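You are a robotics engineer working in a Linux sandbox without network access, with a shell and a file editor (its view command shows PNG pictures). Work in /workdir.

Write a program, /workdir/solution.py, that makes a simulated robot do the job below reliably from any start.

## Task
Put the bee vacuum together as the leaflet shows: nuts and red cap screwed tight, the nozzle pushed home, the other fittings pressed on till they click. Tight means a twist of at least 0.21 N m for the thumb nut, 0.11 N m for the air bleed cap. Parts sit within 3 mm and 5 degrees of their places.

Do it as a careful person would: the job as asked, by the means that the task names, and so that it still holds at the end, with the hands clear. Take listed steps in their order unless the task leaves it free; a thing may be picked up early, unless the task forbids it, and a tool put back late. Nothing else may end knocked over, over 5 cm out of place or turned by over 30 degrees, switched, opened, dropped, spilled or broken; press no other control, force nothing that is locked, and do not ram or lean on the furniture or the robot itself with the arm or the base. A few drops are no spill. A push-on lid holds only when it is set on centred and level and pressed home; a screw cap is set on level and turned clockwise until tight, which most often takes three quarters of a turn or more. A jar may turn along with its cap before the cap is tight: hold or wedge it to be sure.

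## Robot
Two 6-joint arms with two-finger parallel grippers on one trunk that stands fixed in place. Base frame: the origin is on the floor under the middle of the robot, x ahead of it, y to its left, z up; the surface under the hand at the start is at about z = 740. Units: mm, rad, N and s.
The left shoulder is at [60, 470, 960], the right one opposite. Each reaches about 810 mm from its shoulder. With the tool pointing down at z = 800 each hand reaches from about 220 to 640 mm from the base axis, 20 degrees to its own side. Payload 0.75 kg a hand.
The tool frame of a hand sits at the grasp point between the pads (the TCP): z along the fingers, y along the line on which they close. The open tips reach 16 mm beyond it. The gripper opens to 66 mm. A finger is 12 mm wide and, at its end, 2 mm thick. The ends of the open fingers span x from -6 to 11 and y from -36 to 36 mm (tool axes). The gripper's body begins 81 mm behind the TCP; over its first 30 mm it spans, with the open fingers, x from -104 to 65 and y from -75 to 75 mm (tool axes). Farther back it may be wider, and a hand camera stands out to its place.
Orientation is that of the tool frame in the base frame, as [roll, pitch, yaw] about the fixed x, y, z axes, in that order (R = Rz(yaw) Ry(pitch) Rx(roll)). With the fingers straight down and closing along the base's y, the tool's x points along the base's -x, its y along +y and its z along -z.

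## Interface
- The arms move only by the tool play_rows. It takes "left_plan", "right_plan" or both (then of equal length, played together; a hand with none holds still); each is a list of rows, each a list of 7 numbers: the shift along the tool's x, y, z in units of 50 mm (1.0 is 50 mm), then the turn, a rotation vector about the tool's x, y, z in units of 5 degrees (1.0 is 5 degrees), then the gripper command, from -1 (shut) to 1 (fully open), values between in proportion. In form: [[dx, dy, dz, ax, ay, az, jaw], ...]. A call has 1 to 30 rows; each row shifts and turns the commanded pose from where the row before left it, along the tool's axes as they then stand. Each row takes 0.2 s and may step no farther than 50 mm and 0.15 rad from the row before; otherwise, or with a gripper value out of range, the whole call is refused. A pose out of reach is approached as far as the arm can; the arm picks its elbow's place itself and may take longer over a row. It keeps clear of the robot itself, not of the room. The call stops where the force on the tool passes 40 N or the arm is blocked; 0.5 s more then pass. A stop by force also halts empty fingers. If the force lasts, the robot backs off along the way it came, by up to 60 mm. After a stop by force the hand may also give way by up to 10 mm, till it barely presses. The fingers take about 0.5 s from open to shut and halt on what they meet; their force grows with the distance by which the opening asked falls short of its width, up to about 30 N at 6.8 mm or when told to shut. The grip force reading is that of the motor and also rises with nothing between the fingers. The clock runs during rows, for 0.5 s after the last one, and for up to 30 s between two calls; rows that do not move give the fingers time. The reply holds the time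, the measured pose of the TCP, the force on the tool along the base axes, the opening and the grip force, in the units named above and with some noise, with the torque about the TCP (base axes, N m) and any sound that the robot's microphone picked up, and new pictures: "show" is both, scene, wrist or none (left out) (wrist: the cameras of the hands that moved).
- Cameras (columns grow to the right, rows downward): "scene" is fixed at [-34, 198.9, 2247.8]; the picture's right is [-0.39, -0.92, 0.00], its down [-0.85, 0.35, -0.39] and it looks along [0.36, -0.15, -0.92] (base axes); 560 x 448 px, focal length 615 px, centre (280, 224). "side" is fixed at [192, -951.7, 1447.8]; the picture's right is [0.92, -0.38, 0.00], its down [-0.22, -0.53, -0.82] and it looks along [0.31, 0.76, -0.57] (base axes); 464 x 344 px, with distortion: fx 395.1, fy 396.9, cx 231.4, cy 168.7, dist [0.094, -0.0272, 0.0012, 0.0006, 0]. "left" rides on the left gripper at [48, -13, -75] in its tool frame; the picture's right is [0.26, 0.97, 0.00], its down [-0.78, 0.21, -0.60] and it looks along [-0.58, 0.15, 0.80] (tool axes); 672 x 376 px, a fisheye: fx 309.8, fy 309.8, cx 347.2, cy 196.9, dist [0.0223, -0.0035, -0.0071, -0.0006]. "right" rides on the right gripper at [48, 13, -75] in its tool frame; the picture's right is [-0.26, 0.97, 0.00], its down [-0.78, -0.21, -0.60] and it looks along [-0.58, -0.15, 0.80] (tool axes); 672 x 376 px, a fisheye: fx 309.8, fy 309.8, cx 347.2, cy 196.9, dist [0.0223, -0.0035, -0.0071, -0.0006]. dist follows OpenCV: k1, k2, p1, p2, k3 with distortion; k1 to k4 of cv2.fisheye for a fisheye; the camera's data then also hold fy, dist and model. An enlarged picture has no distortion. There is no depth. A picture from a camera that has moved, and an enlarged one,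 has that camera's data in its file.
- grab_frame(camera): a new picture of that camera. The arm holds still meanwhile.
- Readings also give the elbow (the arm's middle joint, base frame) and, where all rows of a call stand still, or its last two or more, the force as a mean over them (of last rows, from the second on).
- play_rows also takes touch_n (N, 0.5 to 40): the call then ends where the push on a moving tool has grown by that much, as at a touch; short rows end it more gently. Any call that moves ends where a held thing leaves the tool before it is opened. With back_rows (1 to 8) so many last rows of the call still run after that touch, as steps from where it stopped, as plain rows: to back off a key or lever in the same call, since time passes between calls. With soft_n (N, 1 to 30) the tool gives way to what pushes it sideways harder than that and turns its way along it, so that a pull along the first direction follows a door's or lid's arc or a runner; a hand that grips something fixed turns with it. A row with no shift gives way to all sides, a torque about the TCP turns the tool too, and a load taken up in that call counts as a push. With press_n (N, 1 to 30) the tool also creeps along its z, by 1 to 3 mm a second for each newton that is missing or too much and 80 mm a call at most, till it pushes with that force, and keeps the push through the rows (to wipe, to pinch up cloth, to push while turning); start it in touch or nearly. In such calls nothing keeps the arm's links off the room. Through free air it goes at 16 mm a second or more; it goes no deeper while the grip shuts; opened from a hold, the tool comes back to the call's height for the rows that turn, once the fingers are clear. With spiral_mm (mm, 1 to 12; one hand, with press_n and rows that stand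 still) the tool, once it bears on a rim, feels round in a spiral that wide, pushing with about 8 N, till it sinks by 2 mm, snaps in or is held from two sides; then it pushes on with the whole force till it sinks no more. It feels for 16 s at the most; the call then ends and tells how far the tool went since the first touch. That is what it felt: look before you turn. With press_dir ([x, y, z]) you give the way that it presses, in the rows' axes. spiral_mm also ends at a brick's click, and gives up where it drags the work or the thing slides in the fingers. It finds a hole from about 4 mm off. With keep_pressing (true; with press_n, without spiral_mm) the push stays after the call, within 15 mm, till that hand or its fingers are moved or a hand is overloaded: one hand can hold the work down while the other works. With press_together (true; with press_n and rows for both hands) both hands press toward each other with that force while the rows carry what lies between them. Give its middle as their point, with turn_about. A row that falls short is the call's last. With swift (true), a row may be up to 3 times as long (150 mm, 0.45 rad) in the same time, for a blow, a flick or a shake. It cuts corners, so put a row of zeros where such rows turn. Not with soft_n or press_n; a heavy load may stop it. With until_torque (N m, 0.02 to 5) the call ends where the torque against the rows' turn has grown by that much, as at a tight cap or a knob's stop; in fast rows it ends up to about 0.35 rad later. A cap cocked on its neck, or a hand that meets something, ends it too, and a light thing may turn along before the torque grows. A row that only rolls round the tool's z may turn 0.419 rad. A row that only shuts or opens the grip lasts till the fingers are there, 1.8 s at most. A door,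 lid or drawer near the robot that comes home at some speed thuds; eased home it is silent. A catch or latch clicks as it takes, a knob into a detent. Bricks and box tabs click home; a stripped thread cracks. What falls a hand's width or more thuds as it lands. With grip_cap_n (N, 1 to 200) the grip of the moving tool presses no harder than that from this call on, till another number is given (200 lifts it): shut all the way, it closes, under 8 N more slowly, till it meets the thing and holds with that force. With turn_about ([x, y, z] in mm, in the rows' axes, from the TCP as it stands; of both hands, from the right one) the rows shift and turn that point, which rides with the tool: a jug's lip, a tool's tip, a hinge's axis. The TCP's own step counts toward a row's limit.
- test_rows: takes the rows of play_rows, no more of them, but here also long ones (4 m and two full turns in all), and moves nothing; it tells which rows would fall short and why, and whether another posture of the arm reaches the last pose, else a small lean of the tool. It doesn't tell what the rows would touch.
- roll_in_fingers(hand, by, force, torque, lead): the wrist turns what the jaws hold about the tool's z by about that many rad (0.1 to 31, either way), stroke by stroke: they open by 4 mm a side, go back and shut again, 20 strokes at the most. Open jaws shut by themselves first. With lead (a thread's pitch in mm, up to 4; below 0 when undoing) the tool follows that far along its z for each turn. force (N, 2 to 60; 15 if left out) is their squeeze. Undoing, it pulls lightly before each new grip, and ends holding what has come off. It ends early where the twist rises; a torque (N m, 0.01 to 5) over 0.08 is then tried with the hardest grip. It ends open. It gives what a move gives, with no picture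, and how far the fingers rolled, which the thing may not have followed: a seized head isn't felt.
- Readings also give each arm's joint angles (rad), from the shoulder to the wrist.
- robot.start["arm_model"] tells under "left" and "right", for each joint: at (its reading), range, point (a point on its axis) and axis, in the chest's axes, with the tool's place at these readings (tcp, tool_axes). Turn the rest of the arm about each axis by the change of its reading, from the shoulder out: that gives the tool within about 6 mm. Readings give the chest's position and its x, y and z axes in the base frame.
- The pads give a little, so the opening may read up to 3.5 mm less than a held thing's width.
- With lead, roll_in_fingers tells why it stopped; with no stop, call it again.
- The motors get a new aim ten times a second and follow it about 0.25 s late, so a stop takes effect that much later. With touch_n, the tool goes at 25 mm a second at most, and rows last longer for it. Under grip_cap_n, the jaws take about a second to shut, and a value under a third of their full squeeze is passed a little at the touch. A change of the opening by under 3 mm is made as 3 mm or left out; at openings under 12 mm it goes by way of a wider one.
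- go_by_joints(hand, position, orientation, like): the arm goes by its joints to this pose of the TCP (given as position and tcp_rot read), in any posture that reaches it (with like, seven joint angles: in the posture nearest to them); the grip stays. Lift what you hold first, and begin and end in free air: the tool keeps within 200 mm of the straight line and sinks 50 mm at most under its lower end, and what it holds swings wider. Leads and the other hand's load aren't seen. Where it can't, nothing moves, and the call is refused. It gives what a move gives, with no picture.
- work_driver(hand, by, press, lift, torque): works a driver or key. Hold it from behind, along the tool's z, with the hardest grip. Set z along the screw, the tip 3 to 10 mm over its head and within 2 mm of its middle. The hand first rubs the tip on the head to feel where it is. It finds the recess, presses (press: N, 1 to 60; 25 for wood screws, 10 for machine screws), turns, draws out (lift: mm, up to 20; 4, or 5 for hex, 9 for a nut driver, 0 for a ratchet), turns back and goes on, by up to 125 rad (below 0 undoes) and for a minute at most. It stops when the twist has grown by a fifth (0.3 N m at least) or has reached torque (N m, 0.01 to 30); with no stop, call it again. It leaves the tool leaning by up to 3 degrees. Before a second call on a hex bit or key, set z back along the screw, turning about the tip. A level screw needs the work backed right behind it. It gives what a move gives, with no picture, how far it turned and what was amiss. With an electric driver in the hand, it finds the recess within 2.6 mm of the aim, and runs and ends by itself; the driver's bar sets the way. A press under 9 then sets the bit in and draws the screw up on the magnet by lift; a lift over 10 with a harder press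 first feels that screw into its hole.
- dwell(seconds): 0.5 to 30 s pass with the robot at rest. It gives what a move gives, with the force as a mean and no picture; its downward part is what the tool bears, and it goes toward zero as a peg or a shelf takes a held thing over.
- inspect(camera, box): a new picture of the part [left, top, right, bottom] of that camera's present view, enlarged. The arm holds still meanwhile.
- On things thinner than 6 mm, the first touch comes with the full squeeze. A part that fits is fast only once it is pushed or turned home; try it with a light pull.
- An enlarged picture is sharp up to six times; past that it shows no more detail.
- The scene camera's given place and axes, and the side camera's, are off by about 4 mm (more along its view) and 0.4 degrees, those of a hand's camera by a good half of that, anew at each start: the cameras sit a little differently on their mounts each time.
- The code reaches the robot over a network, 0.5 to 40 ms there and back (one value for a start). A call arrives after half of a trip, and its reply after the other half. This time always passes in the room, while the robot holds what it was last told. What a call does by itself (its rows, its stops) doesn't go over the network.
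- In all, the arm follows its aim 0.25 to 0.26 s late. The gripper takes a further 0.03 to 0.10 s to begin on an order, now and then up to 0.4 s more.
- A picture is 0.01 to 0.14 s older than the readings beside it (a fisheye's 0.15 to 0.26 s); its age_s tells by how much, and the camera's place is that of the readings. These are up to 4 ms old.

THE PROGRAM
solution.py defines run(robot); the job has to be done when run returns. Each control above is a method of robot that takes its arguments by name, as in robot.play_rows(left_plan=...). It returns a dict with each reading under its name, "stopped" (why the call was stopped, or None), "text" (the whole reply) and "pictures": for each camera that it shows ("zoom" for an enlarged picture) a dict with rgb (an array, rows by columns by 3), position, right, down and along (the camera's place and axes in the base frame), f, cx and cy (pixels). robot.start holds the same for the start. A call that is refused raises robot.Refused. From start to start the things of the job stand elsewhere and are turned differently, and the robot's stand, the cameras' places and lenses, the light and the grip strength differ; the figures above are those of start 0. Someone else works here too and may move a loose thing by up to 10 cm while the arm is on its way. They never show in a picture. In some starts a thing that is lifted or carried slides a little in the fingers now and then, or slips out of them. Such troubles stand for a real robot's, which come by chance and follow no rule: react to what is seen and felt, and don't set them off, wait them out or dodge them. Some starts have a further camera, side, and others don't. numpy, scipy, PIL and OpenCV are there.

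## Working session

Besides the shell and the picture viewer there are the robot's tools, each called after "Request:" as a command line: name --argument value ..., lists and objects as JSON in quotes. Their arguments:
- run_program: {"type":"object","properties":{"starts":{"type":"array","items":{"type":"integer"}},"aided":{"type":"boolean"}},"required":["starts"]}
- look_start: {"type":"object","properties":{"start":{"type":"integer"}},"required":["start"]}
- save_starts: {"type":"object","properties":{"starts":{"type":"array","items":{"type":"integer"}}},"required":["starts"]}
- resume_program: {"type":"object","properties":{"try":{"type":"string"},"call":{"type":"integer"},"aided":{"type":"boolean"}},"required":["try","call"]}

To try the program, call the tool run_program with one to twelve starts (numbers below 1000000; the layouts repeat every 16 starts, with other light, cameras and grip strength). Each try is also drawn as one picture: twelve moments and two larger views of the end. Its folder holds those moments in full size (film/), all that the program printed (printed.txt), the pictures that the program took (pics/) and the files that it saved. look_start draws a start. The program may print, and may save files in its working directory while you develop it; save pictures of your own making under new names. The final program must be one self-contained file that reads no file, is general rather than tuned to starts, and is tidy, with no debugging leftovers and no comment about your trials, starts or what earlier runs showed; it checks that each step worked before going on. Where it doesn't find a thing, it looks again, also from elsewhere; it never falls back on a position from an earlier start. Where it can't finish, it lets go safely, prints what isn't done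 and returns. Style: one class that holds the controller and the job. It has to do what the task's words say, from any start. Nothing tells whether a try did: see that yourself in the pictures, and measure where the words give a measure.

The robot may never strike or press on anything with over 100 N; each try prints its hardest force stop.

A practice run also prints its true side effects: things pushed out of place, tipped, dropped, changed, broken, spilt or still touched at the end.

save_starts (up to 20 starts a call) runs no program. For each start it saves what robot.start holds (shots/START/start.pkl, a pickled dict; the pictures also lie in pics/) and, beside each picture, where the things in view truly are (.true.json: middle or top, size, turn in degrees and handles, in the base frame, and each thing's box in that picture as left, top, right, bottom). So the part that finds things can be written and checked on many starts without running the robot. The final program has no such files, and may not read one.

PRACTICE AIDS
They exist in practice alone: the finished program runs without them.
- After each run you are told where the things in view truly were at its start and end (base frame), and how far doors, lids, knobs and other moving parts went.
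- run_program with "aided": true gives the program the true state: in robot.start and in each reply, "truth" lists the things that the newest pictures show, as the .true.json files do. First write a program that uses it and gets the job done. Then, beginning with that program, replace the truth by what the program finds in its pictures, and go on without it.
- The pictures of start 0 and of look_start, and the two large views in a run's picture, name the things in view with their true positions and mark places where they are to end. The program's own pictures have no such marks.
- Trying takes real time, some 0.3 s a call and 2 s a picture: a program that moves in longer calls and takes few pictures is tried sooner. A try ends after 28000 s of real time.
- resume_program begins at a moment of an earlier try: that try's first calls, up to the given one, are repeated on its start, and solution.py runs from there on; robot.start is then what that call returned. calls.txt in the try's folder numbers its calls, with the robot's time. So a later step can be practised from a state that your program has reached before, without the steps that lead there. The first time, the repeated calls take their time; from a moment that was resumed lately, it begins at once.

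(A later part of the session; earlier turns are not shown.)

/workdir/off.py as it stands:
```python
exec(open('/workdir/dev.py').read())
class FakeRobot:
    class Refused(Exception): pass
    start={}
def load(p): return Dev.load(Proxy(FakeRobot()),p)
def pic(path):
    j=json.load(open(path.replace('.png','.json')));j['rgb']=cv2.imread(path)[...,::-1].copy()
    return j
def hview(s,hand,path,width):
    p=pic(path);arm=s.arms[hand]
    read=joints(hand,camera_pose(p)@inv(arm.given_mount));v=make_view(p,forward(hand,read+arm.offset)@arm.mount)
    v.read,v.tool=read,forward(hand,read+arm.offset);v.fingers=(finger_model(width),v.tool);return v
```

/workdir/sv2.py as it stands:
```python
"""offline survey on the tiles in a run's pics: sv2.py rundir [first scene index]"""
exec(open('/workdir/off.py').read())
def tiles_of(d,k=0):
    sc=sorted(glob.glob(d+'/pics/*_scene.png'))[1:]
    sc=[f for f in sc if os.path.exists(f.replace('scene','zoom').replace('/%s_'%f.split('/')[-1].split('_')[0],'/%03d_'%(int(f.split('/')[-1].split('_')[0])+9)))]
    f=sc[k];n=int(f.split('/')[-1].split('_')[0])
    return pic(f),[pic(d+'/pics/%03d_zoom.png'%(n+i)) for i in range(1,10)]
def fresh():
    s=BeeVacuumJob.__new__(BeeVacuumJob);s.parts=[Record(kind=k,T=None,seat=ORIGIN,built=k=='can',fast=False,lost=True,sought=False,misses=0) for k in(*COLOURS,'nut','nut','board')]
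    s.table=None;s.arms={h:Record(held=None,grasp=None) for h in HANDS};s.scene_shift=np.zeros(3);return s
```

```bash
cd /workdir && ls src && cat src/g_*.py && cat rs.py svall.py
```

```text
a_geometry.py
b_models.py
c_vision.py
d_space.py
e_parts.py
e_survey.py
f_control.py
g_handling.py
h_screwing.py
i_job.py

    # ------------------------------------------------------------ planning grasps

    def merit(self, hand, T, opening, obstacles, lift, way=(0, 0, 1)):
        """How well the hand works at pose T and up to lift from it along a way; under 4 it can't.

        A pose counts for less where a try has just gone wrong."""
        poses, room = (T, pose(None, lift * np.array(way)) @ T, T @ at(z=-45)), 25.0
        for P in poses:
            room = min(room, hand_room(hand, P, opening, obstacles))
            if room < 4:
                return room
        merit = 4 + (room - 3) * np.exp(-0.5 * max(strain(hand, P) for P in poses))
        for troubled, P in self.troubles:
            if troubled == hand and norm(P[:3, 3] - T[:3, 3]) < 110 and norm(P[:3, :3] - T[:3, :3]) < 0.3:
                merit = min(merit, LEAST_MERIT + 0.3 * (merit - LEAST_MERIT))
        return merit

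    def taking(self, hand, thing, grasp, origin):
        """The best merit for taking the thing from an origin, and the pose alike to it that has this merit."""
        opening, obstacles = opening_for(thing.kind, grasp), self.obstacles(thing)
        origins = alike(thing.kind, above_table(thing.kind, origin))
        return max(((self.merit(hand, T @ grasp, opening, obstacles, 25), T) for T in origins), key=FIRST)

    def putting(self, hand, thing, grasp, place, lift):
        """The same for putting it in a place, along its own axis unless it lies."""
        opening, obstacles = width_for(thing.kind, grasp) + 3, self.obstacles(thing)
        way = place[:3, 2] if thing.kind == 'nozzle' else (0, 0, 1)
        return max(((self.merit(hand, T @ grasp, opening, obstacles, lift, way), T) for T in alike(thing.kind, place)), key=FIRST)

    def plan(self, thing, place, tilts, hands=HANDS, lift=20, origin=None):
        """The hand, grasp and poses by which the thing best gets to a place, from where it is or from an origin; or None."""
        plans = []
        for hand in hands:
            for grasp, awkwardness in grasps(hand, thing.kind, tilts):
                take, start = self.taking(hand, thing, grasp, thing.T if origin is None else origin)
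                put, end = self.putting(hand, thing, grasp, place, lift) if take >= LEAST_MERIT else (0, None)
                if put >= LEAST_MERIT:
                    plans.append(Record(hand=hand, grasp=grasp, start=start, end=end,
                                        merit=np.log((take - 4) * (put - 4)) - 0.03 * awkwardness))
        return max(plans, key=lambda plan: plan.merit, default=None)

    def givers(self, thing):
        """The hands that can take the thing in some way."""
        return [hand for hand in HANDS
                if any(self.taking(hand, thing, grasp, thing.T)[0] >= LEAST_MERIT for grasp, _ in grasps(hand, thing.kind, None))]

    def takers(self, thing, place):
        """The hands that can fit the thing in its place."""
        spec = PARTS[thing.kind]
        return [hand for hand in HANDS if any(self.putting(hand, thing, grasp, place, spec.lift)[0] >= LEAST_MERIT
                                              for grasp, _ in grasps(hand, thing.kind, spec.tilts))]

    # ------------------------------------------------------------ taking and placing

    def expect(self, hand, thing, within, yaw=None):
        thing.lost = not self.look_at(hand, thing, within, yaw)
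        thing.misses = thing.misses + 1 if thing.lost else 0
        if thing.lost:
            raise RuntimeError(f'the {thing.kind} is not where it was seen')

    def approach(self, hand, thing, grasp, opening):
        """Brings the open fingers round a thing, looking twice on the way. Tells whether the grasp suits what is seen."""
        clear = free_of(SHAPES[thing.kind], grasp, opening)
        self.take_turn(hand)
        self.arms[hand].opening = opening
        self.travel(hand, thing.T @ grasp @ at(z=-clear - 45))
        self.expect(hand, thing, 25)
        if self.merit(hand, above_table(thing.kind, thing.T) @ grasp, opening, self.obstacles(thing), 20) < 1:
            return False
        self.glide(hand, thing.T @ grasp @ at(z=-clear))
        self.expect(hand, thing, 6)
        self.settle(hand, thing.T @ grasp @ at(z=-clear), 1.5, 2.5)
        self.glide(hand, thing.T @ grasp, 12)
        if self.settle(hand, thing.T @ grasp, 0.9, 0.9) > 3:
            raise RuntimeError(f'the fingers do not get round the {thing.kind}')
        return True

    def lay_hold(self, hand, thing, grasp):
        arm, width = self.arms[hand], width_for(thing.kind, grasp)
        if not self.approach(hand, thing, grasp, opening_for(thing.kind, grasp)):
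            return False
        self.grip(hand, 0)
        if not width - 6 < self.width(hand) < width + 5:
            thing.lost = on_table(thing)
            raise RuntimeError(f'the fingers shut to {self.width(hand)} mm on the {thing.kind}')
        arm.held, arm.grasp, arm.source, arm.slipped = thing, inv(thing.T) @ self.tool(hand), thing.T, False
        arm.grasp = pose(None, (grasp[:3, 3] - arm.grasp[:3, 3]) @ grasp[:3, 1] * grasp[:3, 1]) @ arm.grasp
        return True

    def take(self, thing, plan):
        """Lifts a thing. Tells whether it did; if not, the thing stands otherwise than the plan supposed."""
        thing.T = plan.start
        if not self.lay_hold(plan.hand, thing, plan.grasp):
            return False
        self.glide(plan.hand, raised(self.goal(plan.hand), 25), 10)
        self.check_hold(plan.hand)
        return True

    def check_hold(self, hand, view=None):
        """Sees how the held thing sits in the fingers."""
        arm = self.arms[hand]
        thing, shape = arm.held, SHAPES[arm.held.kind]
        thing.T = self.tool(hand) @ inv(arm.grasp)
        view = view or self.look(hand, self.points_of(thing), 6)
        T = view.tool @ inv(arm.grasp)
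        doubt = (2, 2, 2, 0.05, 0.05, 0.05)
        found = best_fit(view, shape, T, doubt, [view.fingers])
        if found.share < 0.85:
            pinch = view.tool @ PINCH
            slides = [pinch @ step((x, 0, z, 0, swing, 0)) @ inv(pinch) @ T for x in span(6, 1) for z in span(6, 1)
                      for swing in span(14, 2) * DEG]
            slides += [T @ at(yaw=twist) for twist in span(18, 2) * DEG if not PARTS[thing.kind].round]
            slid = best_fit(view, shape, search(view, shape, T, np.array(slides), [view.fingers])[0], doubt, [view.fingers])
            found = slid if slid.share > found.share + 0.05 else found
        if found.share < GOOD_SHARE:
            raise RuntimeError(f'the {thing.kind} is not seen in the fingers')
        arm.grasp, thing.T = inv(found.T) @ view.tool, found.T

    def let_go(self, hand, rise=40):
        """Opens the fingers as far as there is room for, and draws them back."""
        arm = self.arms[hand]
        T, obstacles = self.tool(hand), self.obstacles()
        width = max(self.width(hand), width_for(arm.held.kind, arm.grasp) if arm.held and not arm.slipped else 0)
        arm.held = None
        self.grip(hand, next((min(66, width + more) for more in (18, 14, 10, 7)
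                              if hand_room(hand, T, width + more, obstacles) > 6), min(66, width + 5)))
        self.glide(hand, self.goal(hand) @ at(z=-rise), 14)

    def line_up(self, hand, base, seat, before):
        """Holds the part so far before its seat, by what the hand's camera sees of it and of the base.

        Returns the part's pose at the seat."""
        arm = self.arms[hand]
        seen = base.kind == 'board' or (PARTS[arm.held.kind].wide and base is self.deck())  # sighted beforehand
        for _ in range(3):
            self.check_hold(hand)
            seen |= self.look_at(hand, base, 5)
            if not seen:
                raise RuntimeError(f'the {base.kind} is not where it was seen')
            place = base.seen @ inv(base.seat) @ seat
            T = place @ at(z=before) @ arm.grasp
            far = norm(self.tool(hand)[:3, 3] - T[:3, 3])
            if far > 2:
                self.glide(hand, T, 8)
            if far < 12:
                break
        self.settle(hand, T, 0.5, 1.5, inv(arm.grasp)[:3, 3], place[:3, :3])
        return place

    def carry_to(self, hand, base, seat, lift, hover=0.0):
        """Brings the held part to lift before a seat, provided that the hand has room there as it holds the part."""
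        arm, place = self.arms[hand], base.T @ inv(base.seat) @ seat
        self.travel(hand, place @ at(z=lift) @ arm.grasp)
        self.check_hold(hand)
        if hand_room(hand, place @ at(z=hover) @ arm.grasp, self.width(hand), self.obstacles()) < -2:
            raise RuntimeError(f'the {arm.held.kind} has slid too far in the fingers')

    def insert(self, hand, base, seat, entry, force):
        """Brings the held part into a seat, feeling round where it lands on the rim. Returns how far it stays short."""
        arm = self.arms[hand]
        for aside in FEELING_ROUND:
            place = self.line_up(hand, base, seat @ at(*aside), entry + 3)
            short = self.press(hand, place @ arm.grasp, force, -place[:3, 2], entry)
            if short < entry - 2.5:
                return short
            self.glide(hand, place @ at(z=entry + 8) @ arm.grasp, 8)
        raise RuntimeError(f'the {arm.held.kind} does not enter its seat')

    def measure(self, hand, thing, base):
        """Sees a part that has been put on, together with its base. Returns its pose on the can, or None."""
        self.look_at(hand, base, 5)
        found = self.find_in(self.look(hand, self.points_of(thing), 8), thing, 5, 0 if PARTS[thing.kind].round else 0.1,
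                             (5, 5, 5, 0.1, 0.1, 0.1))
        if found.share < GOOD_SHARE:
            return None
        thing.T = found.T
        return base.seat @ inv(base.seen) @ found.T

    def sight(self, hand, base, T):
        """Looks at a base with the empty hand from where it will bring a part that hides it."""
        self.take_turn(hand)
        self.arms[hand].opening = 66
        self.travel(hand, T)
        self.expect(hand, base, 20)

    def note_play(self, hand, thing):
        """Sees just where in the can a part stands that has play there."""
        found = self.measure(hand, thing, self.deck())
        self.build_in(thing, thing.seat if found is None else pose(thing.seat[:3, :3], found[:3, 3]))

    def deck(self):
        """The part by which the can is seen and moved."""
        plate = self.thing('plate')
        return plate if plate.built else self.thing('can')

    # ------------------------------------------------------------ shifting parts on the table

    def lane(self, width, room):
        """The part of the table over which the can slides to its site, with so much room round that."""
        circles = [circle(radius, 0, T)[1][0] for radius, T in ((width, self.thing('can').T), (room, SITE))]
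        return hull_of(np.vstack(circles))

    def put_over_peg(self, hand, end):
        """Lowers the held elbow over the board's peg, feeling round until it is down."""
        arm, board = self.arms[hand], self.thing('board')
        seat = PEG @ at(yaw=yaw_of(inv(board.T) @ end))
        self.carry_to(hand, board, seat, 38)
        for aside in FEELING_ROUND:
            place = self.line_up(hand, board, seat @ at(*aside), 19)
            short = self.press(hand, place @ arm.grasp, 3)
            with suppress(RuntimeError):
                self.check_hold(hand)
            self.trace(inv(place) @ arm.held.T)
            if short < 4.5 and gap(place, arm.held.T)[2] < 6:
                return
            self.glide(hand, place @ at(z=24) @ arm.grasp, 8)
        raise RuntimeError('the elbow does not go over the peg')

    def set_down(self, hand, end):
        """Stands the held thing at this pose on the table, or the elbow on the peg."""
        arm = self.arms[hand]
        thing = arm.held
        if thing.kind == 'elbow' and lean_of(end) < 0.2:
            self.put_over_peg(hand, end)
            end = end @ LEAN_ON_PEG if not lean_of(end) else end
        else:
            self.travel(hand, raised(end @ arm.grasp, 20))
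            with suppress(RuntimeError):
                self.check_hold(hand)
            self.press(hand, end @ arm.grasp, 2)
        self.let_go(hand, 50)
        thing.T = pose(end[:3, :3], (*thing.T[:2, 3], end[2, 3]))

    def free_spots(self, thing, giver, taker, off_lane=False):
        """Places on the table where there is room for the thing and both hands may reach it, the likeliest first."""
        radius = disc_of(SHAPES[thing.kind], ORIGIN)[2] * (2 if thing.kind == 'elbow' or toppled(thing) else 1)
        low, high = self.table + ((radius + 15,), (-radius - 15,))
        spots = np.mgrid[low[0]:min(high[0], 720):15, low[1]:high[1]:15].reshape(2, -1).T
        taken = [hull_of(self.points_of(other)) for other in self.things if other is not thing]
        room = np.min([outside(hull, spots) for hull in taken + [self.lane(110, 145)] * off_lane], axis=0) - radius
        spots, room = spots[room > 12], room[room > 12]
        away = {hand: np.linalg.norm(spots - shoulder(hand)[:2], axis=1) for hand in HANDS}
        cost = (np.maximum(abs(away[taker] - 450) - 70, 0) + 0.6 * np.maximum(away[giver] - 560, 0) - np.minimum(room, 60)
                + 0.1 * np.linalg.norm(spots - thing.T[:2, 3], axis=1) + 0.6 * np.maximum(low[0] + 50 - spots[:, 0], 0))
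        chosen = []
        for spot in spots[np.argsort(cost)]:
            if len(chosen) < 12 and all(norm(spot - other) > 50 for other in chosen):
                chosen.append(spot)
        return chosen

    def stands(self, thing, giver, taker, off_lane=False):
        """Poses at which the thing can stand while a hand takes it anew."""
        if thing.kind == 'elbow':
            return [upright(self.thing('board').T @ PEG @ at(yaw=turn * DEG)) for turn in range(0, 360, 20)]
        if thing.kind == 'nozzle':
            return [self.thing('board').T @ CRADLE]
        return [at(x, y, TABLE, yaw_of(thing.T) + turn * DEG) for x, y in self.free_spots(thing, giver, taker, off_lane)
                for turn in ((0, 45, 90, 135) if thing.kind == 'battery' else (0,))]

    def staging(self, thing, place, off_lane=False):
        """A plan that brings the thing to a spot from which it can be put in its place."""
        spec, options = PARTS[thing.kind], []
        for giver, taker in product(self.givers(thing), self.takers(thing, place)):
            enough = len(options) + (3 if spec.round else 8)
            for spot in self.stands(thing, giver, taker, off_lane):
                left = spot @ (LEAN_ON_PEG if thing.kind == 'elbow' else ORIGIN)
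                second = len(options) < enough and self.plan(thing, place, spec.tilts, [taker], spec.lift, left)
                first = second and self.plan(thing, spot, None, [giver], 38 if thing.kind == 'elbow' else 20)
                if first:
                    options.append((first.merit + second.merit, first))
        return max(options, key=FIRST, default=(0, None))[1]

    def easing(self, thing):
        """A plan that brings the thing at least to where it is easier to take.

        The elbow is laid with its bend towards the arm, and what has toppled is laid so that it can be stood up."""
        for hand in self.givers(thing):
            choices = [self.stands(thing, hand, hand)]
            for x, y in self.free_spots(thing, hand, hand)[:4] if thing.kind == 'elbow' else ():
                rest = max(rests('elbow')[:-1], key=lambda rest: rest[2, :3] @ thing.T[2, :3])
                inward = np.arctan2(*(shoulder(hand)[:2] - (x, y))[::-1]) - np.arctan2(rest[1, 2], rest[0, 2])
                choices.append([at(x, y, TABLE, inward + turn) @ rest for turn in (0, 0.5, -0.5)])
            for x, y in self.free_spots(thing, hand, hand)[:8] if toppled(thing) else ():
                outward, rest = np.arctan2(*((x, y) - shoulder(hand)[:2])[::-1]), resting(thing.kind, ON_SIDE)
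                ends = [at(x, y, TABLE, outward + turn * DEG) @ rest for turn in (0, 45, -45, 90, -90)]
                choices.append(end for end in ends if self.plan(thing, at(x, y, TABLE, outward), None, [hand], 20, end))
            for ends in choices:
                plans = [plan for end in islice(ends, 18) if (plan := self.plan(thing, end, None, [hand], 38))]
                if plans:
                    return max(plans, key=lambda plan: plan.merit)
        return None

    def shift(self, thing, plan):
        if thing.kind == 'elbow' and lean_of(plan.end) < 0.2:
            board = self.thing('board')
            self.sight(plan.hand, board, board.T @ pose(down(), (20, 0, 120)))
        if self.take(thing, plan):
            self.set_down(plan.hand, plan.end)

    def fetch(self, thing, seat):
        """Takes a thing so that it can be put in its seat, if need be by way of another spot.

        Returns the hand and the seat, turned as suits that hand."""
        spec, can = PARTS[thing.kind], self.thing('can')
        for _ in range(6):
            place = can.T @ seat @ at(z=spec.hover)
            plan = self.plan(thing, place, spec.tilts, HANDS, spec.lift)
            if plan:
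                if spec.wide:
                    self.sight(plan.hand, self.deck(), raised(plan.end @ plan.grasp, 70))
                if thing.kind == 'ring':  # it will be laid by the cage top, which is seen through it
                    self.note_play(plan.hand, self.thing('cage top'))
                if not self.take(thing, plan):
                    continue
                _, end = self.putting(plan.hand, thing, self.arms[plan.hand].grasp, can.T @ seat @ at(z=spec.hover), spec.lift)
                return plan.hand, inv(can.T) @ end @ at(z=-spec.hover)
            plan = self.staging(thing, place)
            if not plan and self.deck() is can and not self.at_site():
                self.bring_can()
            elif plan := plan or self.easing(thing):
                self.shift(thing, plan)
            else:
                break
        raise RuntimeError(f'no hand can bring the {thing.kind} to its place')

    # ------------------------------------------------------------ moving the can

    def can_path(self, target):
        start = self.thing('can').T
        shift, turn = (target[:3, 3] - start[:3, 3]) * (1, 1, 0), wrap(yaw_of(target) - yaw_of(start))
        count = 2 + int(max(norm(shift), 100 * abs(turn)) / 15)
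        return [pose(None, s * shift) @ start @ at(yaw=s * turn) for s in np.linspace(0, 1, count)]

    def at_site(self, within=9, turned=7):
        way = gap(self.thing('can').T, SITE)
        return norm(way[:2]) < within and abs(way[5]) < turned * DEG

    def bring_can(self):
        """Clears the way and slides the can to its site."""
        for thing in self.things * 2:
            if thing.built or thing.kind in FIXTURES or self.at_site():
                continue
            in_lane = outside(self.lane(88, 115), self.points_of(thing)[::3]).min() < 0
            if in_lane or norm(thing.T[:2, 3] - SITE[:2, 3]) < 170:
                seat = LUGS[0] @ PLATE_TOP if thing.kind == 'nut' else PARTS[thing.kind].seat
                plan = self.staging(thing, SITE @ seat @ at(z=PARTS[thing.kind].hover), off_lane=True)
                if plan:
                    self.shift(thing, plan)
                elif in_lane:
                    raise RuntimeError(f'the {thing.kind} is in the way of the can')
        self.move_can()

    def move_can(self):
        """Slides the can over the table, in as many pulls as it takes."""
        can, deck = self.thing('can'), self.deck()
        for _ in range(8):
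            if self.at_site():
                return
            path, options = self.can_path(SITE), []
            obstacles = self.obstacles(*[thing for thing in self.things if thing.built])
            for hand, grasp in product(HANDS, LUG_GRASPS):
                merits, last = [], joints(hand, can.T @ grasp)
                for T in path if hand_room(hand, can.T @ grasp, 46, self.obstacles(can)) > 2 else ():
                    merit, q = self.merit(hand, T @ grasp, 46, obstacles, 40), joints(hand, T @ grasp)
                    if merit < 6 or abs(q - last).max() > 1:
                        break
                    merits.append(merit)
                    last = q
                if len(merits) > 1:
                    options.append((len(merits) + min(merits) / 30 - grasp[2, 2], len(merits), hand, grasp))
            if not options:
                break
            _, count, hand, grasp = max(options, key=FIRST)
            if not self.approach(hand, deck, inv(deck.seat) @ grasp, 46):
                continue
            self.grip(hand, 0)
            grasp, poses = inv(can.T) @ raised(self.goal(hand), 3), self.can_path(path[count - 1])
            self.haul(hand, [joints(hand, between(A, B, s) @ grasp) for A, B in zip(poses, poses[1:]) for s in (0.5, 1)])
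            self.move_thing(can, upright(self.tool(hand) @ inv(grasp), can.T[2, 3]))
            self.let_go(hand, 90)
            self.expect(hand, deck, 30, 0.4)
        raise RuntimeError('the can could not be brought to its place')
exec(open('/workdir/off.py').read())
import sys
D='/workdir/runs/%s/pics/'%sys.argv[1];fs=sorted(glob.glob(D+'*.png'),key=lambda f:int(os.path.basename(f).split('_')[0]))
sc=[i for i,f in enumerate(fs) if 'scene' in f and '000_' not in f]
def sview(i):
    p=stitch(pic(fs[i]),[pic(f) for f in fs[i+1:i+10]],3);return make_view(p,camera_pose(p))
s=BeeVacuumJob.__new__(BeeVacuumJob)
s.parts=[Record(kind=kind,T=None,seat=ORIGIN,built=kind=='can',fast=False,lost=True,sought=kind in COLOURS,misses=0) for kind in (*COLOURS,'nut','nut','board')]
s.table=None;v=sview(sc[0]);s.find_things(v)
for t in s.things: print(t.kind,t.T[:3,3].round())
cv2.imwrite('/tmp/sv.png',v.rgb[...,::-1])
exec(open('/workdir/sv2.py').read())
_spot=spot;LOGS=[]
def spot(view,colour,kind,*a):
    r=_spot(view,colour,kind,*a);LOGS.append((kind,r));return r
for st in map(int,sys.argv[1:]):
    p,truth=pickle.load(open(f'/tmp/st/{st}.pkl','rb'));s=fresh();s.scene_view=lambda:make_view(p,camera_pose(p));s.hand_views=lambda:iter(());t0=time.time();LOGS.clear()
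    try: s.survey()
    except RuntimeError as e: print('  ',e)
    out=[]
    for th in s.things:
        ts=[t for t in truth if NAMES.get(t['name'])==th.kind]
        if not ts: continue
        c=apply(th.T,CENTRE[th.kind]);t=min(ts,key=lambda t:norm(c-t['centre']));d=norm(c-t['centre'])
        if d>17: out.append(f"{th.kind} at {c[:2].round()} true {t['centre']}")
    pickle.dump((s.parts,s.table),open(f'/tmp/st/r{st}.pkl','wb'))
    print(st,'%.0fs'%(time.time()-t0),s.table[0].round().tolist(),out,' '.join('%s:%s'%(k[:3],'-' if r is None else '%.0f/%.0f'%(100*r.share,100*r.colour)) for k,r in LOGS if r is None or r.quality<1.12),flush=True)
```

```bash
cd /workdir && cat src/i_job.py; nproc
```

```text
    # ------------------------------------------------------------ surveying the table

    def scene_view(self):
        """The scene camera's picture, put together from enlarged parts, with both arms out of the way."""
        for hand in HANDS:
            self.park(hand)
        whole = self.call('grab_frame', camera='scene')['pictures']['scene']
        size = np.array(whole['rgb'].shape[1::-1])
        tile = size // 3 + 2
        corners = [(size - tile) * (column, row) // 2 for row in range(3) for column in range(3)]
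        tiles = [self.call('inspect', camera='scene', box=np.r_[corner, corner + tile].tolist()) for corner in corners]
        picture = stitch(whole, [reply['pictures']['zoom'] for reply in tiles], 3)
        return make_view(picture, pose(None, self.scene_shift) @ camera_pose(picture))

    def hand_views(self):
        """Pictures of the table from high above it, taken by one hand after the other."""
        for hand in HANDS:
            self.take_turn(hand)
            for x, y, heading in ((300, 640, 0), (300, 400, 0), (300, 150, 0), (400, 150, -1.3), (400, 330, 1.3)):
                self.arms[hand].opening = 66
                self.travel(hand, pose(down(heading * SIDE[hand], -0.1), (x, y * SIDE[hand], 1030)))
                yield self.hand_picture(hand, [150, 0, 545, 375])
            self.park(hand)

    def find_things(self, view):
        """Looks all over the table for the things that are sought: the large ones first, then among what they leave."""
        tones = tones_of(view, pixels_over(view, MID_TABLE if self.table is None else self.table, TABLE))
        if self.table is None:
            self.table = table_extent(view, tones)
        for by_colour in (True, False):
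            for thing in [thing for thing in self.parts if thing.sought and (by_colour or thing.kind not in FIXTURES)]:
                others = [other for other in self.things if not other.sought and not other.lost]
                colour = coloured(tones, COLOURS[thing.kind]) if by_colour else unlike_wood(tones)
                covering = [other for other in others if not (other.built and thing.built)]
                mistaken = by_colour and thing.misses > 1 and not thing.built
                colour = colour * pixels_beside(view, covering + [thing] * mistaken)
                poses = [thing.seat] if thing.built else rests(thing.kind, thing.lost and thing.T is not None)
                found = spot(view, colour, thing.kind, poses, self.table,
                             [(SHAPES[other.kind], other.T) for other in others], 0.55 if by_colour else 0.7)
                if found:
                    self.move_thing(thing, found.T)
                    thing.sought = thing.lost = False

    def survey(self):
        """Finds the loose parts and the can, unless they are still where they were; the hands look for what stays lost."""
        view, astray = self.scene_view(), [thing for thing in self.things if thing.lost and not thing.built]
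        for thing in self.parts:
            if thing.kind in FIXTURES or thing.T is None:
                thing.sought = thing.T is None and thing.kind in COLOURS
            elif thing.lost:
                thing.sought = not thing.built or thing is self.deck()
            else:
                thing.sought = ((on_table(thing) or thing is self.deck())
                                and not still_there(view, thing.kind, thing.T, self.obstacles(thing)))
        self.find_things(view)
        for thing in self.parts:
            thing.sought &= thing.lost and thing.kind not in FIXTURES
        for thing in astray:
            if thing.sought and self.over_can(thing) and (hand := self.go_near(thing, 240)):
                self.look_at(hand, self.deck())
                thing.sought = thing.lost = not self.fell_on_can(hand, thing)
        views = self.hand_views()
        while missing := [thing.kind for thing in self.parts if thing.sought]:
            view = next(views, None)
            if view is None:
                raise RuntimeError(f"the {' and the '.join(missing)} cannot be found")
            self.find_things(view)
        board = self.thing('board')
        if board.T is None:
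            board.T = upright(self.thing('nozzle').T @ inv(CRADLE), TABLE)
        for thing in filter(on_table, astray):
            self.see_how_it_lies(thing)

    def go_near(self, thing, distance):
        """Brings the nearer hand to where it sees a thing well. Returns that hand, or None."""
        hand = min(HANDS, key=lambda hand: norm(thing.T[:3, 3] - shoulder(hand)))
        T = self.viewpoint(hand, thing, 0, 0.2, distance)
        if T is None:
            return None
        self.take_turn(hand)
        self.arms[hand].opening = 66
        self.travel(hand, T)
        return hand

    def see_how_it_lies(self, thing):
        """Looks from near by which way up a thing is."""
        poses, middle = rests(thing.kind, True), apply(thing.T, filling(SHAPES[thing.kind])).mean(0)
        if len(poses) > 1 and (hand := self.go_near(thing, 190)):
            view = self.look(hand, self.points_of(thing), 20)
            found = max(fits_at(view, thing.kind, poses, *middle[:2], self.blockers(view, thing), 16), key=evidence)
            if found.share > GOOD_SHARE:
                thing.T = found.T

    # ------------------------------------------------------------ the steps of the leaflet

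    def put_on(self, kind):
        """Sets a part in its seat and, if it is one that clicks, presses it home."""
        thing, spec = self.thing(kind), PARTS[kind]
        seat = self.thing('cage').seat @ at(z=94) if kind == 'cage top' else spec.seat
        if not thing.built and sits(kind, self.thing('can').T @ seat, thing.T):
            self.build_in(thing, seat)
        if not thing.built:
            hand, seat = self.fetch(thing, seat)
            base, clicks = self.thing('cage top') if kind == 'ring' else self.deck(), self.clicks
            self.carry_to(hand, base, seat, spec.lift, spec.hover)
            if spec.lift > spec.entry + 30:
                place = self.line_up(hand, base, seat, spec.lift - 22)
                self.glide(hand, place @ at(z=spec.entry + 8) @ self.arms[hand].grasp, 12)
            short = self.insert(hand, base, seat, spec.entry, spec.force)
            thing.fast = self.clicks > clicks
            self.let_go(hand, 60)
            found = self.measure(hand, thing, base)
            if not thing.fast and (found is None or not sits(kind, seat, found, short)):
                raise RuntimeError(f'the {kind} does not sit in its seat')
            if found is not None and kind in ('cage', 'elbow'):  # these have play
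                off = gap(seat, found)
                seat = seat @ (at(*off[:2]) if kind == 'cage' else at(yaw=off[5]))
            self.build_in(thing, seat)
        if spec.thumb and not thing.fast:
            self.thumb(thing)

    def thumb(self, thing):
        """Presses a part home with the fingertips."""
        spec, obstacles, tips = PARTS[thing.kind], self.obstacles(thing), at(3.5, 0, 16)
        point, opening = spec.thumb
        headings = (90, 270) if thing.kind == 'elbow' else range(0, 360, 30)
        options = [(hand, pose(down(heading * DEG, tilt * DEG), point) @ inv(tips), tilt)
                   for hand in HANDS for heading in headings for tilt in STEEP]
        hand, grasp, _ = max(options, key=lambda o: self.merit(o[0], thing.T @ o[1], opening, obstacles, 30) - 0.2 * o[2])
        self.take_turn(hand)
        self.arms[hand].opening = 66
        self.travel(hand, raised(thing.T @ grasp, 45))
        self.expect(hand, self.deck(), 10)
        self.look_at(hand, thing, 6)
        self.grip(hand, opening)
        for force in (spec.force, spec.force + 5):
            self.glide(hand, raised(thing.T @ grasp, 10), 10)
            self.settle(hand, raised(thing.T @ grasp, 10), 1.0, 2.0)
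            clicks = self.clicks
            self.press(hand, thing.T @ grasp, force)
            if self.clicks > clicks:
                break
        self.glide(hand, raised(thing.T @ grasp, 45), 14)
        self.grip(hand, 66)
        found = self.measure(hand, thing, self.deck())
        if self.clicks == clicks and (found is None or norm(found[:3, 3] - thing.seat[:3, 3]) > 2):
            raise RuntimeError(f'the {thing.kind} does not click home')
        thing.fast = True

    def start_nut(self, lug):
        """Runs a nut down its stud, but not yet tight, which would tip the plate."""
        seat = lug @ PLATE_TOP
        nuts = [thing for thing in self.things if thing.kind == 'nut']
        nut = next((nut for nut in nuts if nut.built and norm(nut.seat[:3, 3] - seat[:3, 3]) < 10), None)
        if nut:
            hand = self.reach_over(nut)
        else:
            nut = min((nut for nut in nuts if not nut.built), key=lambda nut: norm(nut.T[:3, 3] - shoulder('left')))
            hand, seat = self.fetch(nut, seat)
            self.start_thread(hand, seat)
            for _ in range(4):
                self.stroke(hand, nut)
        self.leave_thread(hand)

    def screw_tight(self, thing):
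        hand = self.reach_over(thing)
        self.tighten(hand, thing)
        self.leave_thread(hand)
        found = self.measure(hand, thing, self.thing('plate'))
        if found is not None and found[2, 3] - thing.seat[2, 3] > 3:
            raise RuntimeError(f'the {thing.kind} is tight before it is down')

    def leave_thread(self, hand):
        self.glide(hand, raised(self.tool(hand), 45))
        self.look_at(hand, self.thing('plate'), 12)

    def start_cap(self):
        cap = self.thing('cap')
        if not cap.built:
            hand, seat = self.fetch(cap, PARTS['cap'].seat)
            self.start_thread(hand, seat)
            self.leave_thread(hand)

    def slide(self, hand, place):
        """Slides the held nozzle along the tube, so gently that the elbow stays on. Returns how far it is short of home."""
        arm, way, entry = self.arms[hand], -place[:3, 2], PARTS['nozzle'].entry
        aside, push, stalls, felt = np.zeros(3), 0.0, 0, []
        depth = aim = (arm.held.T[:3, 3] - place[:3, 3]) @ way
        for _ in range(90):
            free = depth < -entry - 1
            aim = aim + 2 if free else max(aim, min(aim + 1, depth + 1.5))
            self.follow(hand, [joints(hand, pose(None, aside + aim * way) @ place @ arm.grasp)] * 3, push * way)
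            miss = place[:3, 3] - arm.held.T[:3, 3]
            before, depth = depth, -miss @ way
            felt.append(-self.force(hand) @ way)
            self.trace(hand, place @ arm.grasp, depth, push, felt[-1])
            stalls = stalls + 1 if depth - before < 0.35 and aim - depth > (4 if free else 1.2) else 0
            near = depth > -2
            if self.popped or depth > 1.2 or (near and (stalls > 1 or felt[-1] > np.median(felt[-8:]) + 1.2)):
                break
            if stalls > 1 and (free or push > 3.2):
                break
            if free:
                aside += np.clip(0.5 * (miss + depth * way), -0.6, 0.6)
            elif stalls and not near:
                push += 0.5
        self.follow(hand, [joints(hand, pose(None, aside + depth * way) @ place @ arm.grasp)] * 3)
        return -depth

    def push_nozzle_on(self):
        nozzle, elbow, spec = self.thing('nozzle'), self.thing('elbow'), PARTS['nozzle']
        seat = elbow.seat @ NOZZLE_SEAT
        if not elbow.fast:
            self.thumb(elbow)
        self.popped = False
        if not nozzle.built:
            hand, seat = self.fetch(nozzle, seat)
            self.carry_to(hand, elbow, seat, spec.lift)
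            for aside in FEELING_ROUND:
                place = self.line_up(hand, elbow, seat @ at(*aside), spec.entry + 14)
                if self.slide(hand, place) < spec.entry - 8:
                    break
                self.glide(hand, place @ at(z=spec.entry + 14) @ self.arms[hand].grasp, 4)
                if self.popped:
                    elbow.fast = False
                    raise RuntimeError('the elbow has come loose')
            else:
                raise RuntimeError('the nozzle does not go on the tube')
        elif not nozzle.fast:
            plan = self.plan(nozzle, nozzle.T, spec.tilts)
            if plan:
                hand, nozzle.T = plan.hand, plan.start
            if not plan or not self.lay_hold(hand, nozzle, plan.grasp):
                raise RuntimeError('no hand reaches the nozzle')
            self.look_at(hand, elbow, 5)
            place = elbow.seen @ NOZZLE_SEAT
            self.slide(hand, place @ at(yaw=yaw_of(inv(place) @ nozzle.T)))
        else:
            return
        self.build_in(nozzle, inv(self.thing('can').T) @ nozzle.T)
        self.let_go(hand, 60)
        elbow.fast = not self.popped
        found = self.measure(hand, nozzle, elbow)
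        if found is not None:
            nozzle.seat = found
        nozzle.fast = elbow.fast and gap(seat, nozzle.seat)[2] < 1.8
        if not nozzle.fast:
            raise RuntimeError('the nozzle is not home' if elbow.fast else 'the elbow has come loose')

    def steps(self):
        nuts = [thing for thing in self.parts if thing.kind == 'nut']
        return [('finding the parts', self.survey), ('calibrating the arms', self.calibrate),
                *[(kind, partial(self.put_on, kind)) for kind in ('cage', 'cage top', 'ring')],
                ('placing the can', self.bring_can), ('plate', partial(self.put_on, 'plate')),
                *[(f'nut {k + 1}', partial(self.start_nut, lug)) for k, lug in enumerate(LUGS)],
                *[(f'tightening nut {k + 1}', partial(self.screw_tight, nut)) for k, nut in enumerate(nuts)],
                *[(f'checking nut {k + 1}', partial(self.screw_tight, nut)) for k, nut in enumerate(nuts)],
                ('cap', self.start_cap), ('tightening the cap', partial(self.screw_tight, self.thing('cap'))),
                *[(kind, partial(self.put_on, kind)) for kind in ('filter', 'motor', 'battery', 'muffler', 'elbow')],
                ('nozzle', self.push_nozzle_on)]

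    # ------------------------------------------------------------ when something goes wrong

    def free_hand(self, hand):
        """Puts back what the hand holds, or opens it, and draws it away."""
        arm = self.arms[hand]
        thing = arm.held
        if thing and not thing.built and not arm.slipped and self.width(hand) > width_for(thing.kind, arm.grasp) - 6:
            way = thing.T[:3, 2] if self.over_can(thing) else np.array([0, 0, 1])
            self.glide(hand, pose(None, 40 * way) @ self.tool(hand), 10)
            self.set_down(hand, arm.source)
        elif thing or self.tool(hand)[2, 3] < 1000:
            self.let_go(hand, 60)
            if thing and not thing.built:
                thing.lost = not (self.over_can(thing) and self.fell_on_can(hand, thing))

    def over_can(self, thing):
        return norm(thing.T[:2, 3] - self.thing('can').T[:2, 3]) < (130 if thing.T[2, 3] > TABLE + 60 else 40)

    def fell_on_can(self, hand, thing):
        """Looks whether a thing that was last seen over the can lies on it."""
        spec = PARTS[thing.kind]
        thing.T = pose(self.turned_to(spec.seat, thing.T)[:3, :3], (*thing.T[:2, 3], TABLE + spec.seat[2, 3] + 5))
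        found = self.find_in(self.look(hand, self.points_of(thing), 25), thing, 20, 0 if spec.round else 0.2,
                             (10, 10, 8, 0.15, 0.15, 0.2), span(9, 3))
        thing.T = found.T
        return found.share > SURE_SHARE and found.count > 40

    def clear_hands(self):
        for hand in HANDS:
            for _ in range(3):
                with suppress(RuntimeError, self.robot.Refused):
                    self.free_hand(hand)
                    break

    def attempt(self, name, step):
        """Does a step; after trouble it frees the hands, looks at the table anew and tries again."""
        self.troubles = []
        for failures in range(TRIES):
            try:
                if failures:
                    self.clear_hands()
                    self.survey()
                    if self.thing('plate').built and not self.at_site(45, 25):
                        self.bring_can()
                return step()
            except (RuntimeError, self.robot.Refused) as trouble:
                if failures == TRIES - 1 or self.reading['clock'] > PATIENCE:
                    raise
                self.troubles += [(hand, self.goal(hand)) for hand in HANDS]
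                print(f'{name.capitalize()}: trying again, since {trouble}.')

    def assemble(self):
        left = self.steps()
        for hand in HANDS:
            self.anchor(hand)
        try:
            while left:
                self.attempt(*left[0])
                left.pop(0)
        except (RuntimeError, self.robot.Refused) as trouble:
            print(f"Giving up, since {trouble}. Not done: {', '.join(name for name, _ in left)}.")
            self.clear_hands()
        else:
            print('The bee vacuum is put together.')
        for hand in HANDS:
            with suppress(RuntimeError, self.robot.Refused):
                self.park(hand)


def run(robot):
    BeeVacuumJob(robot).assemble()
2
```

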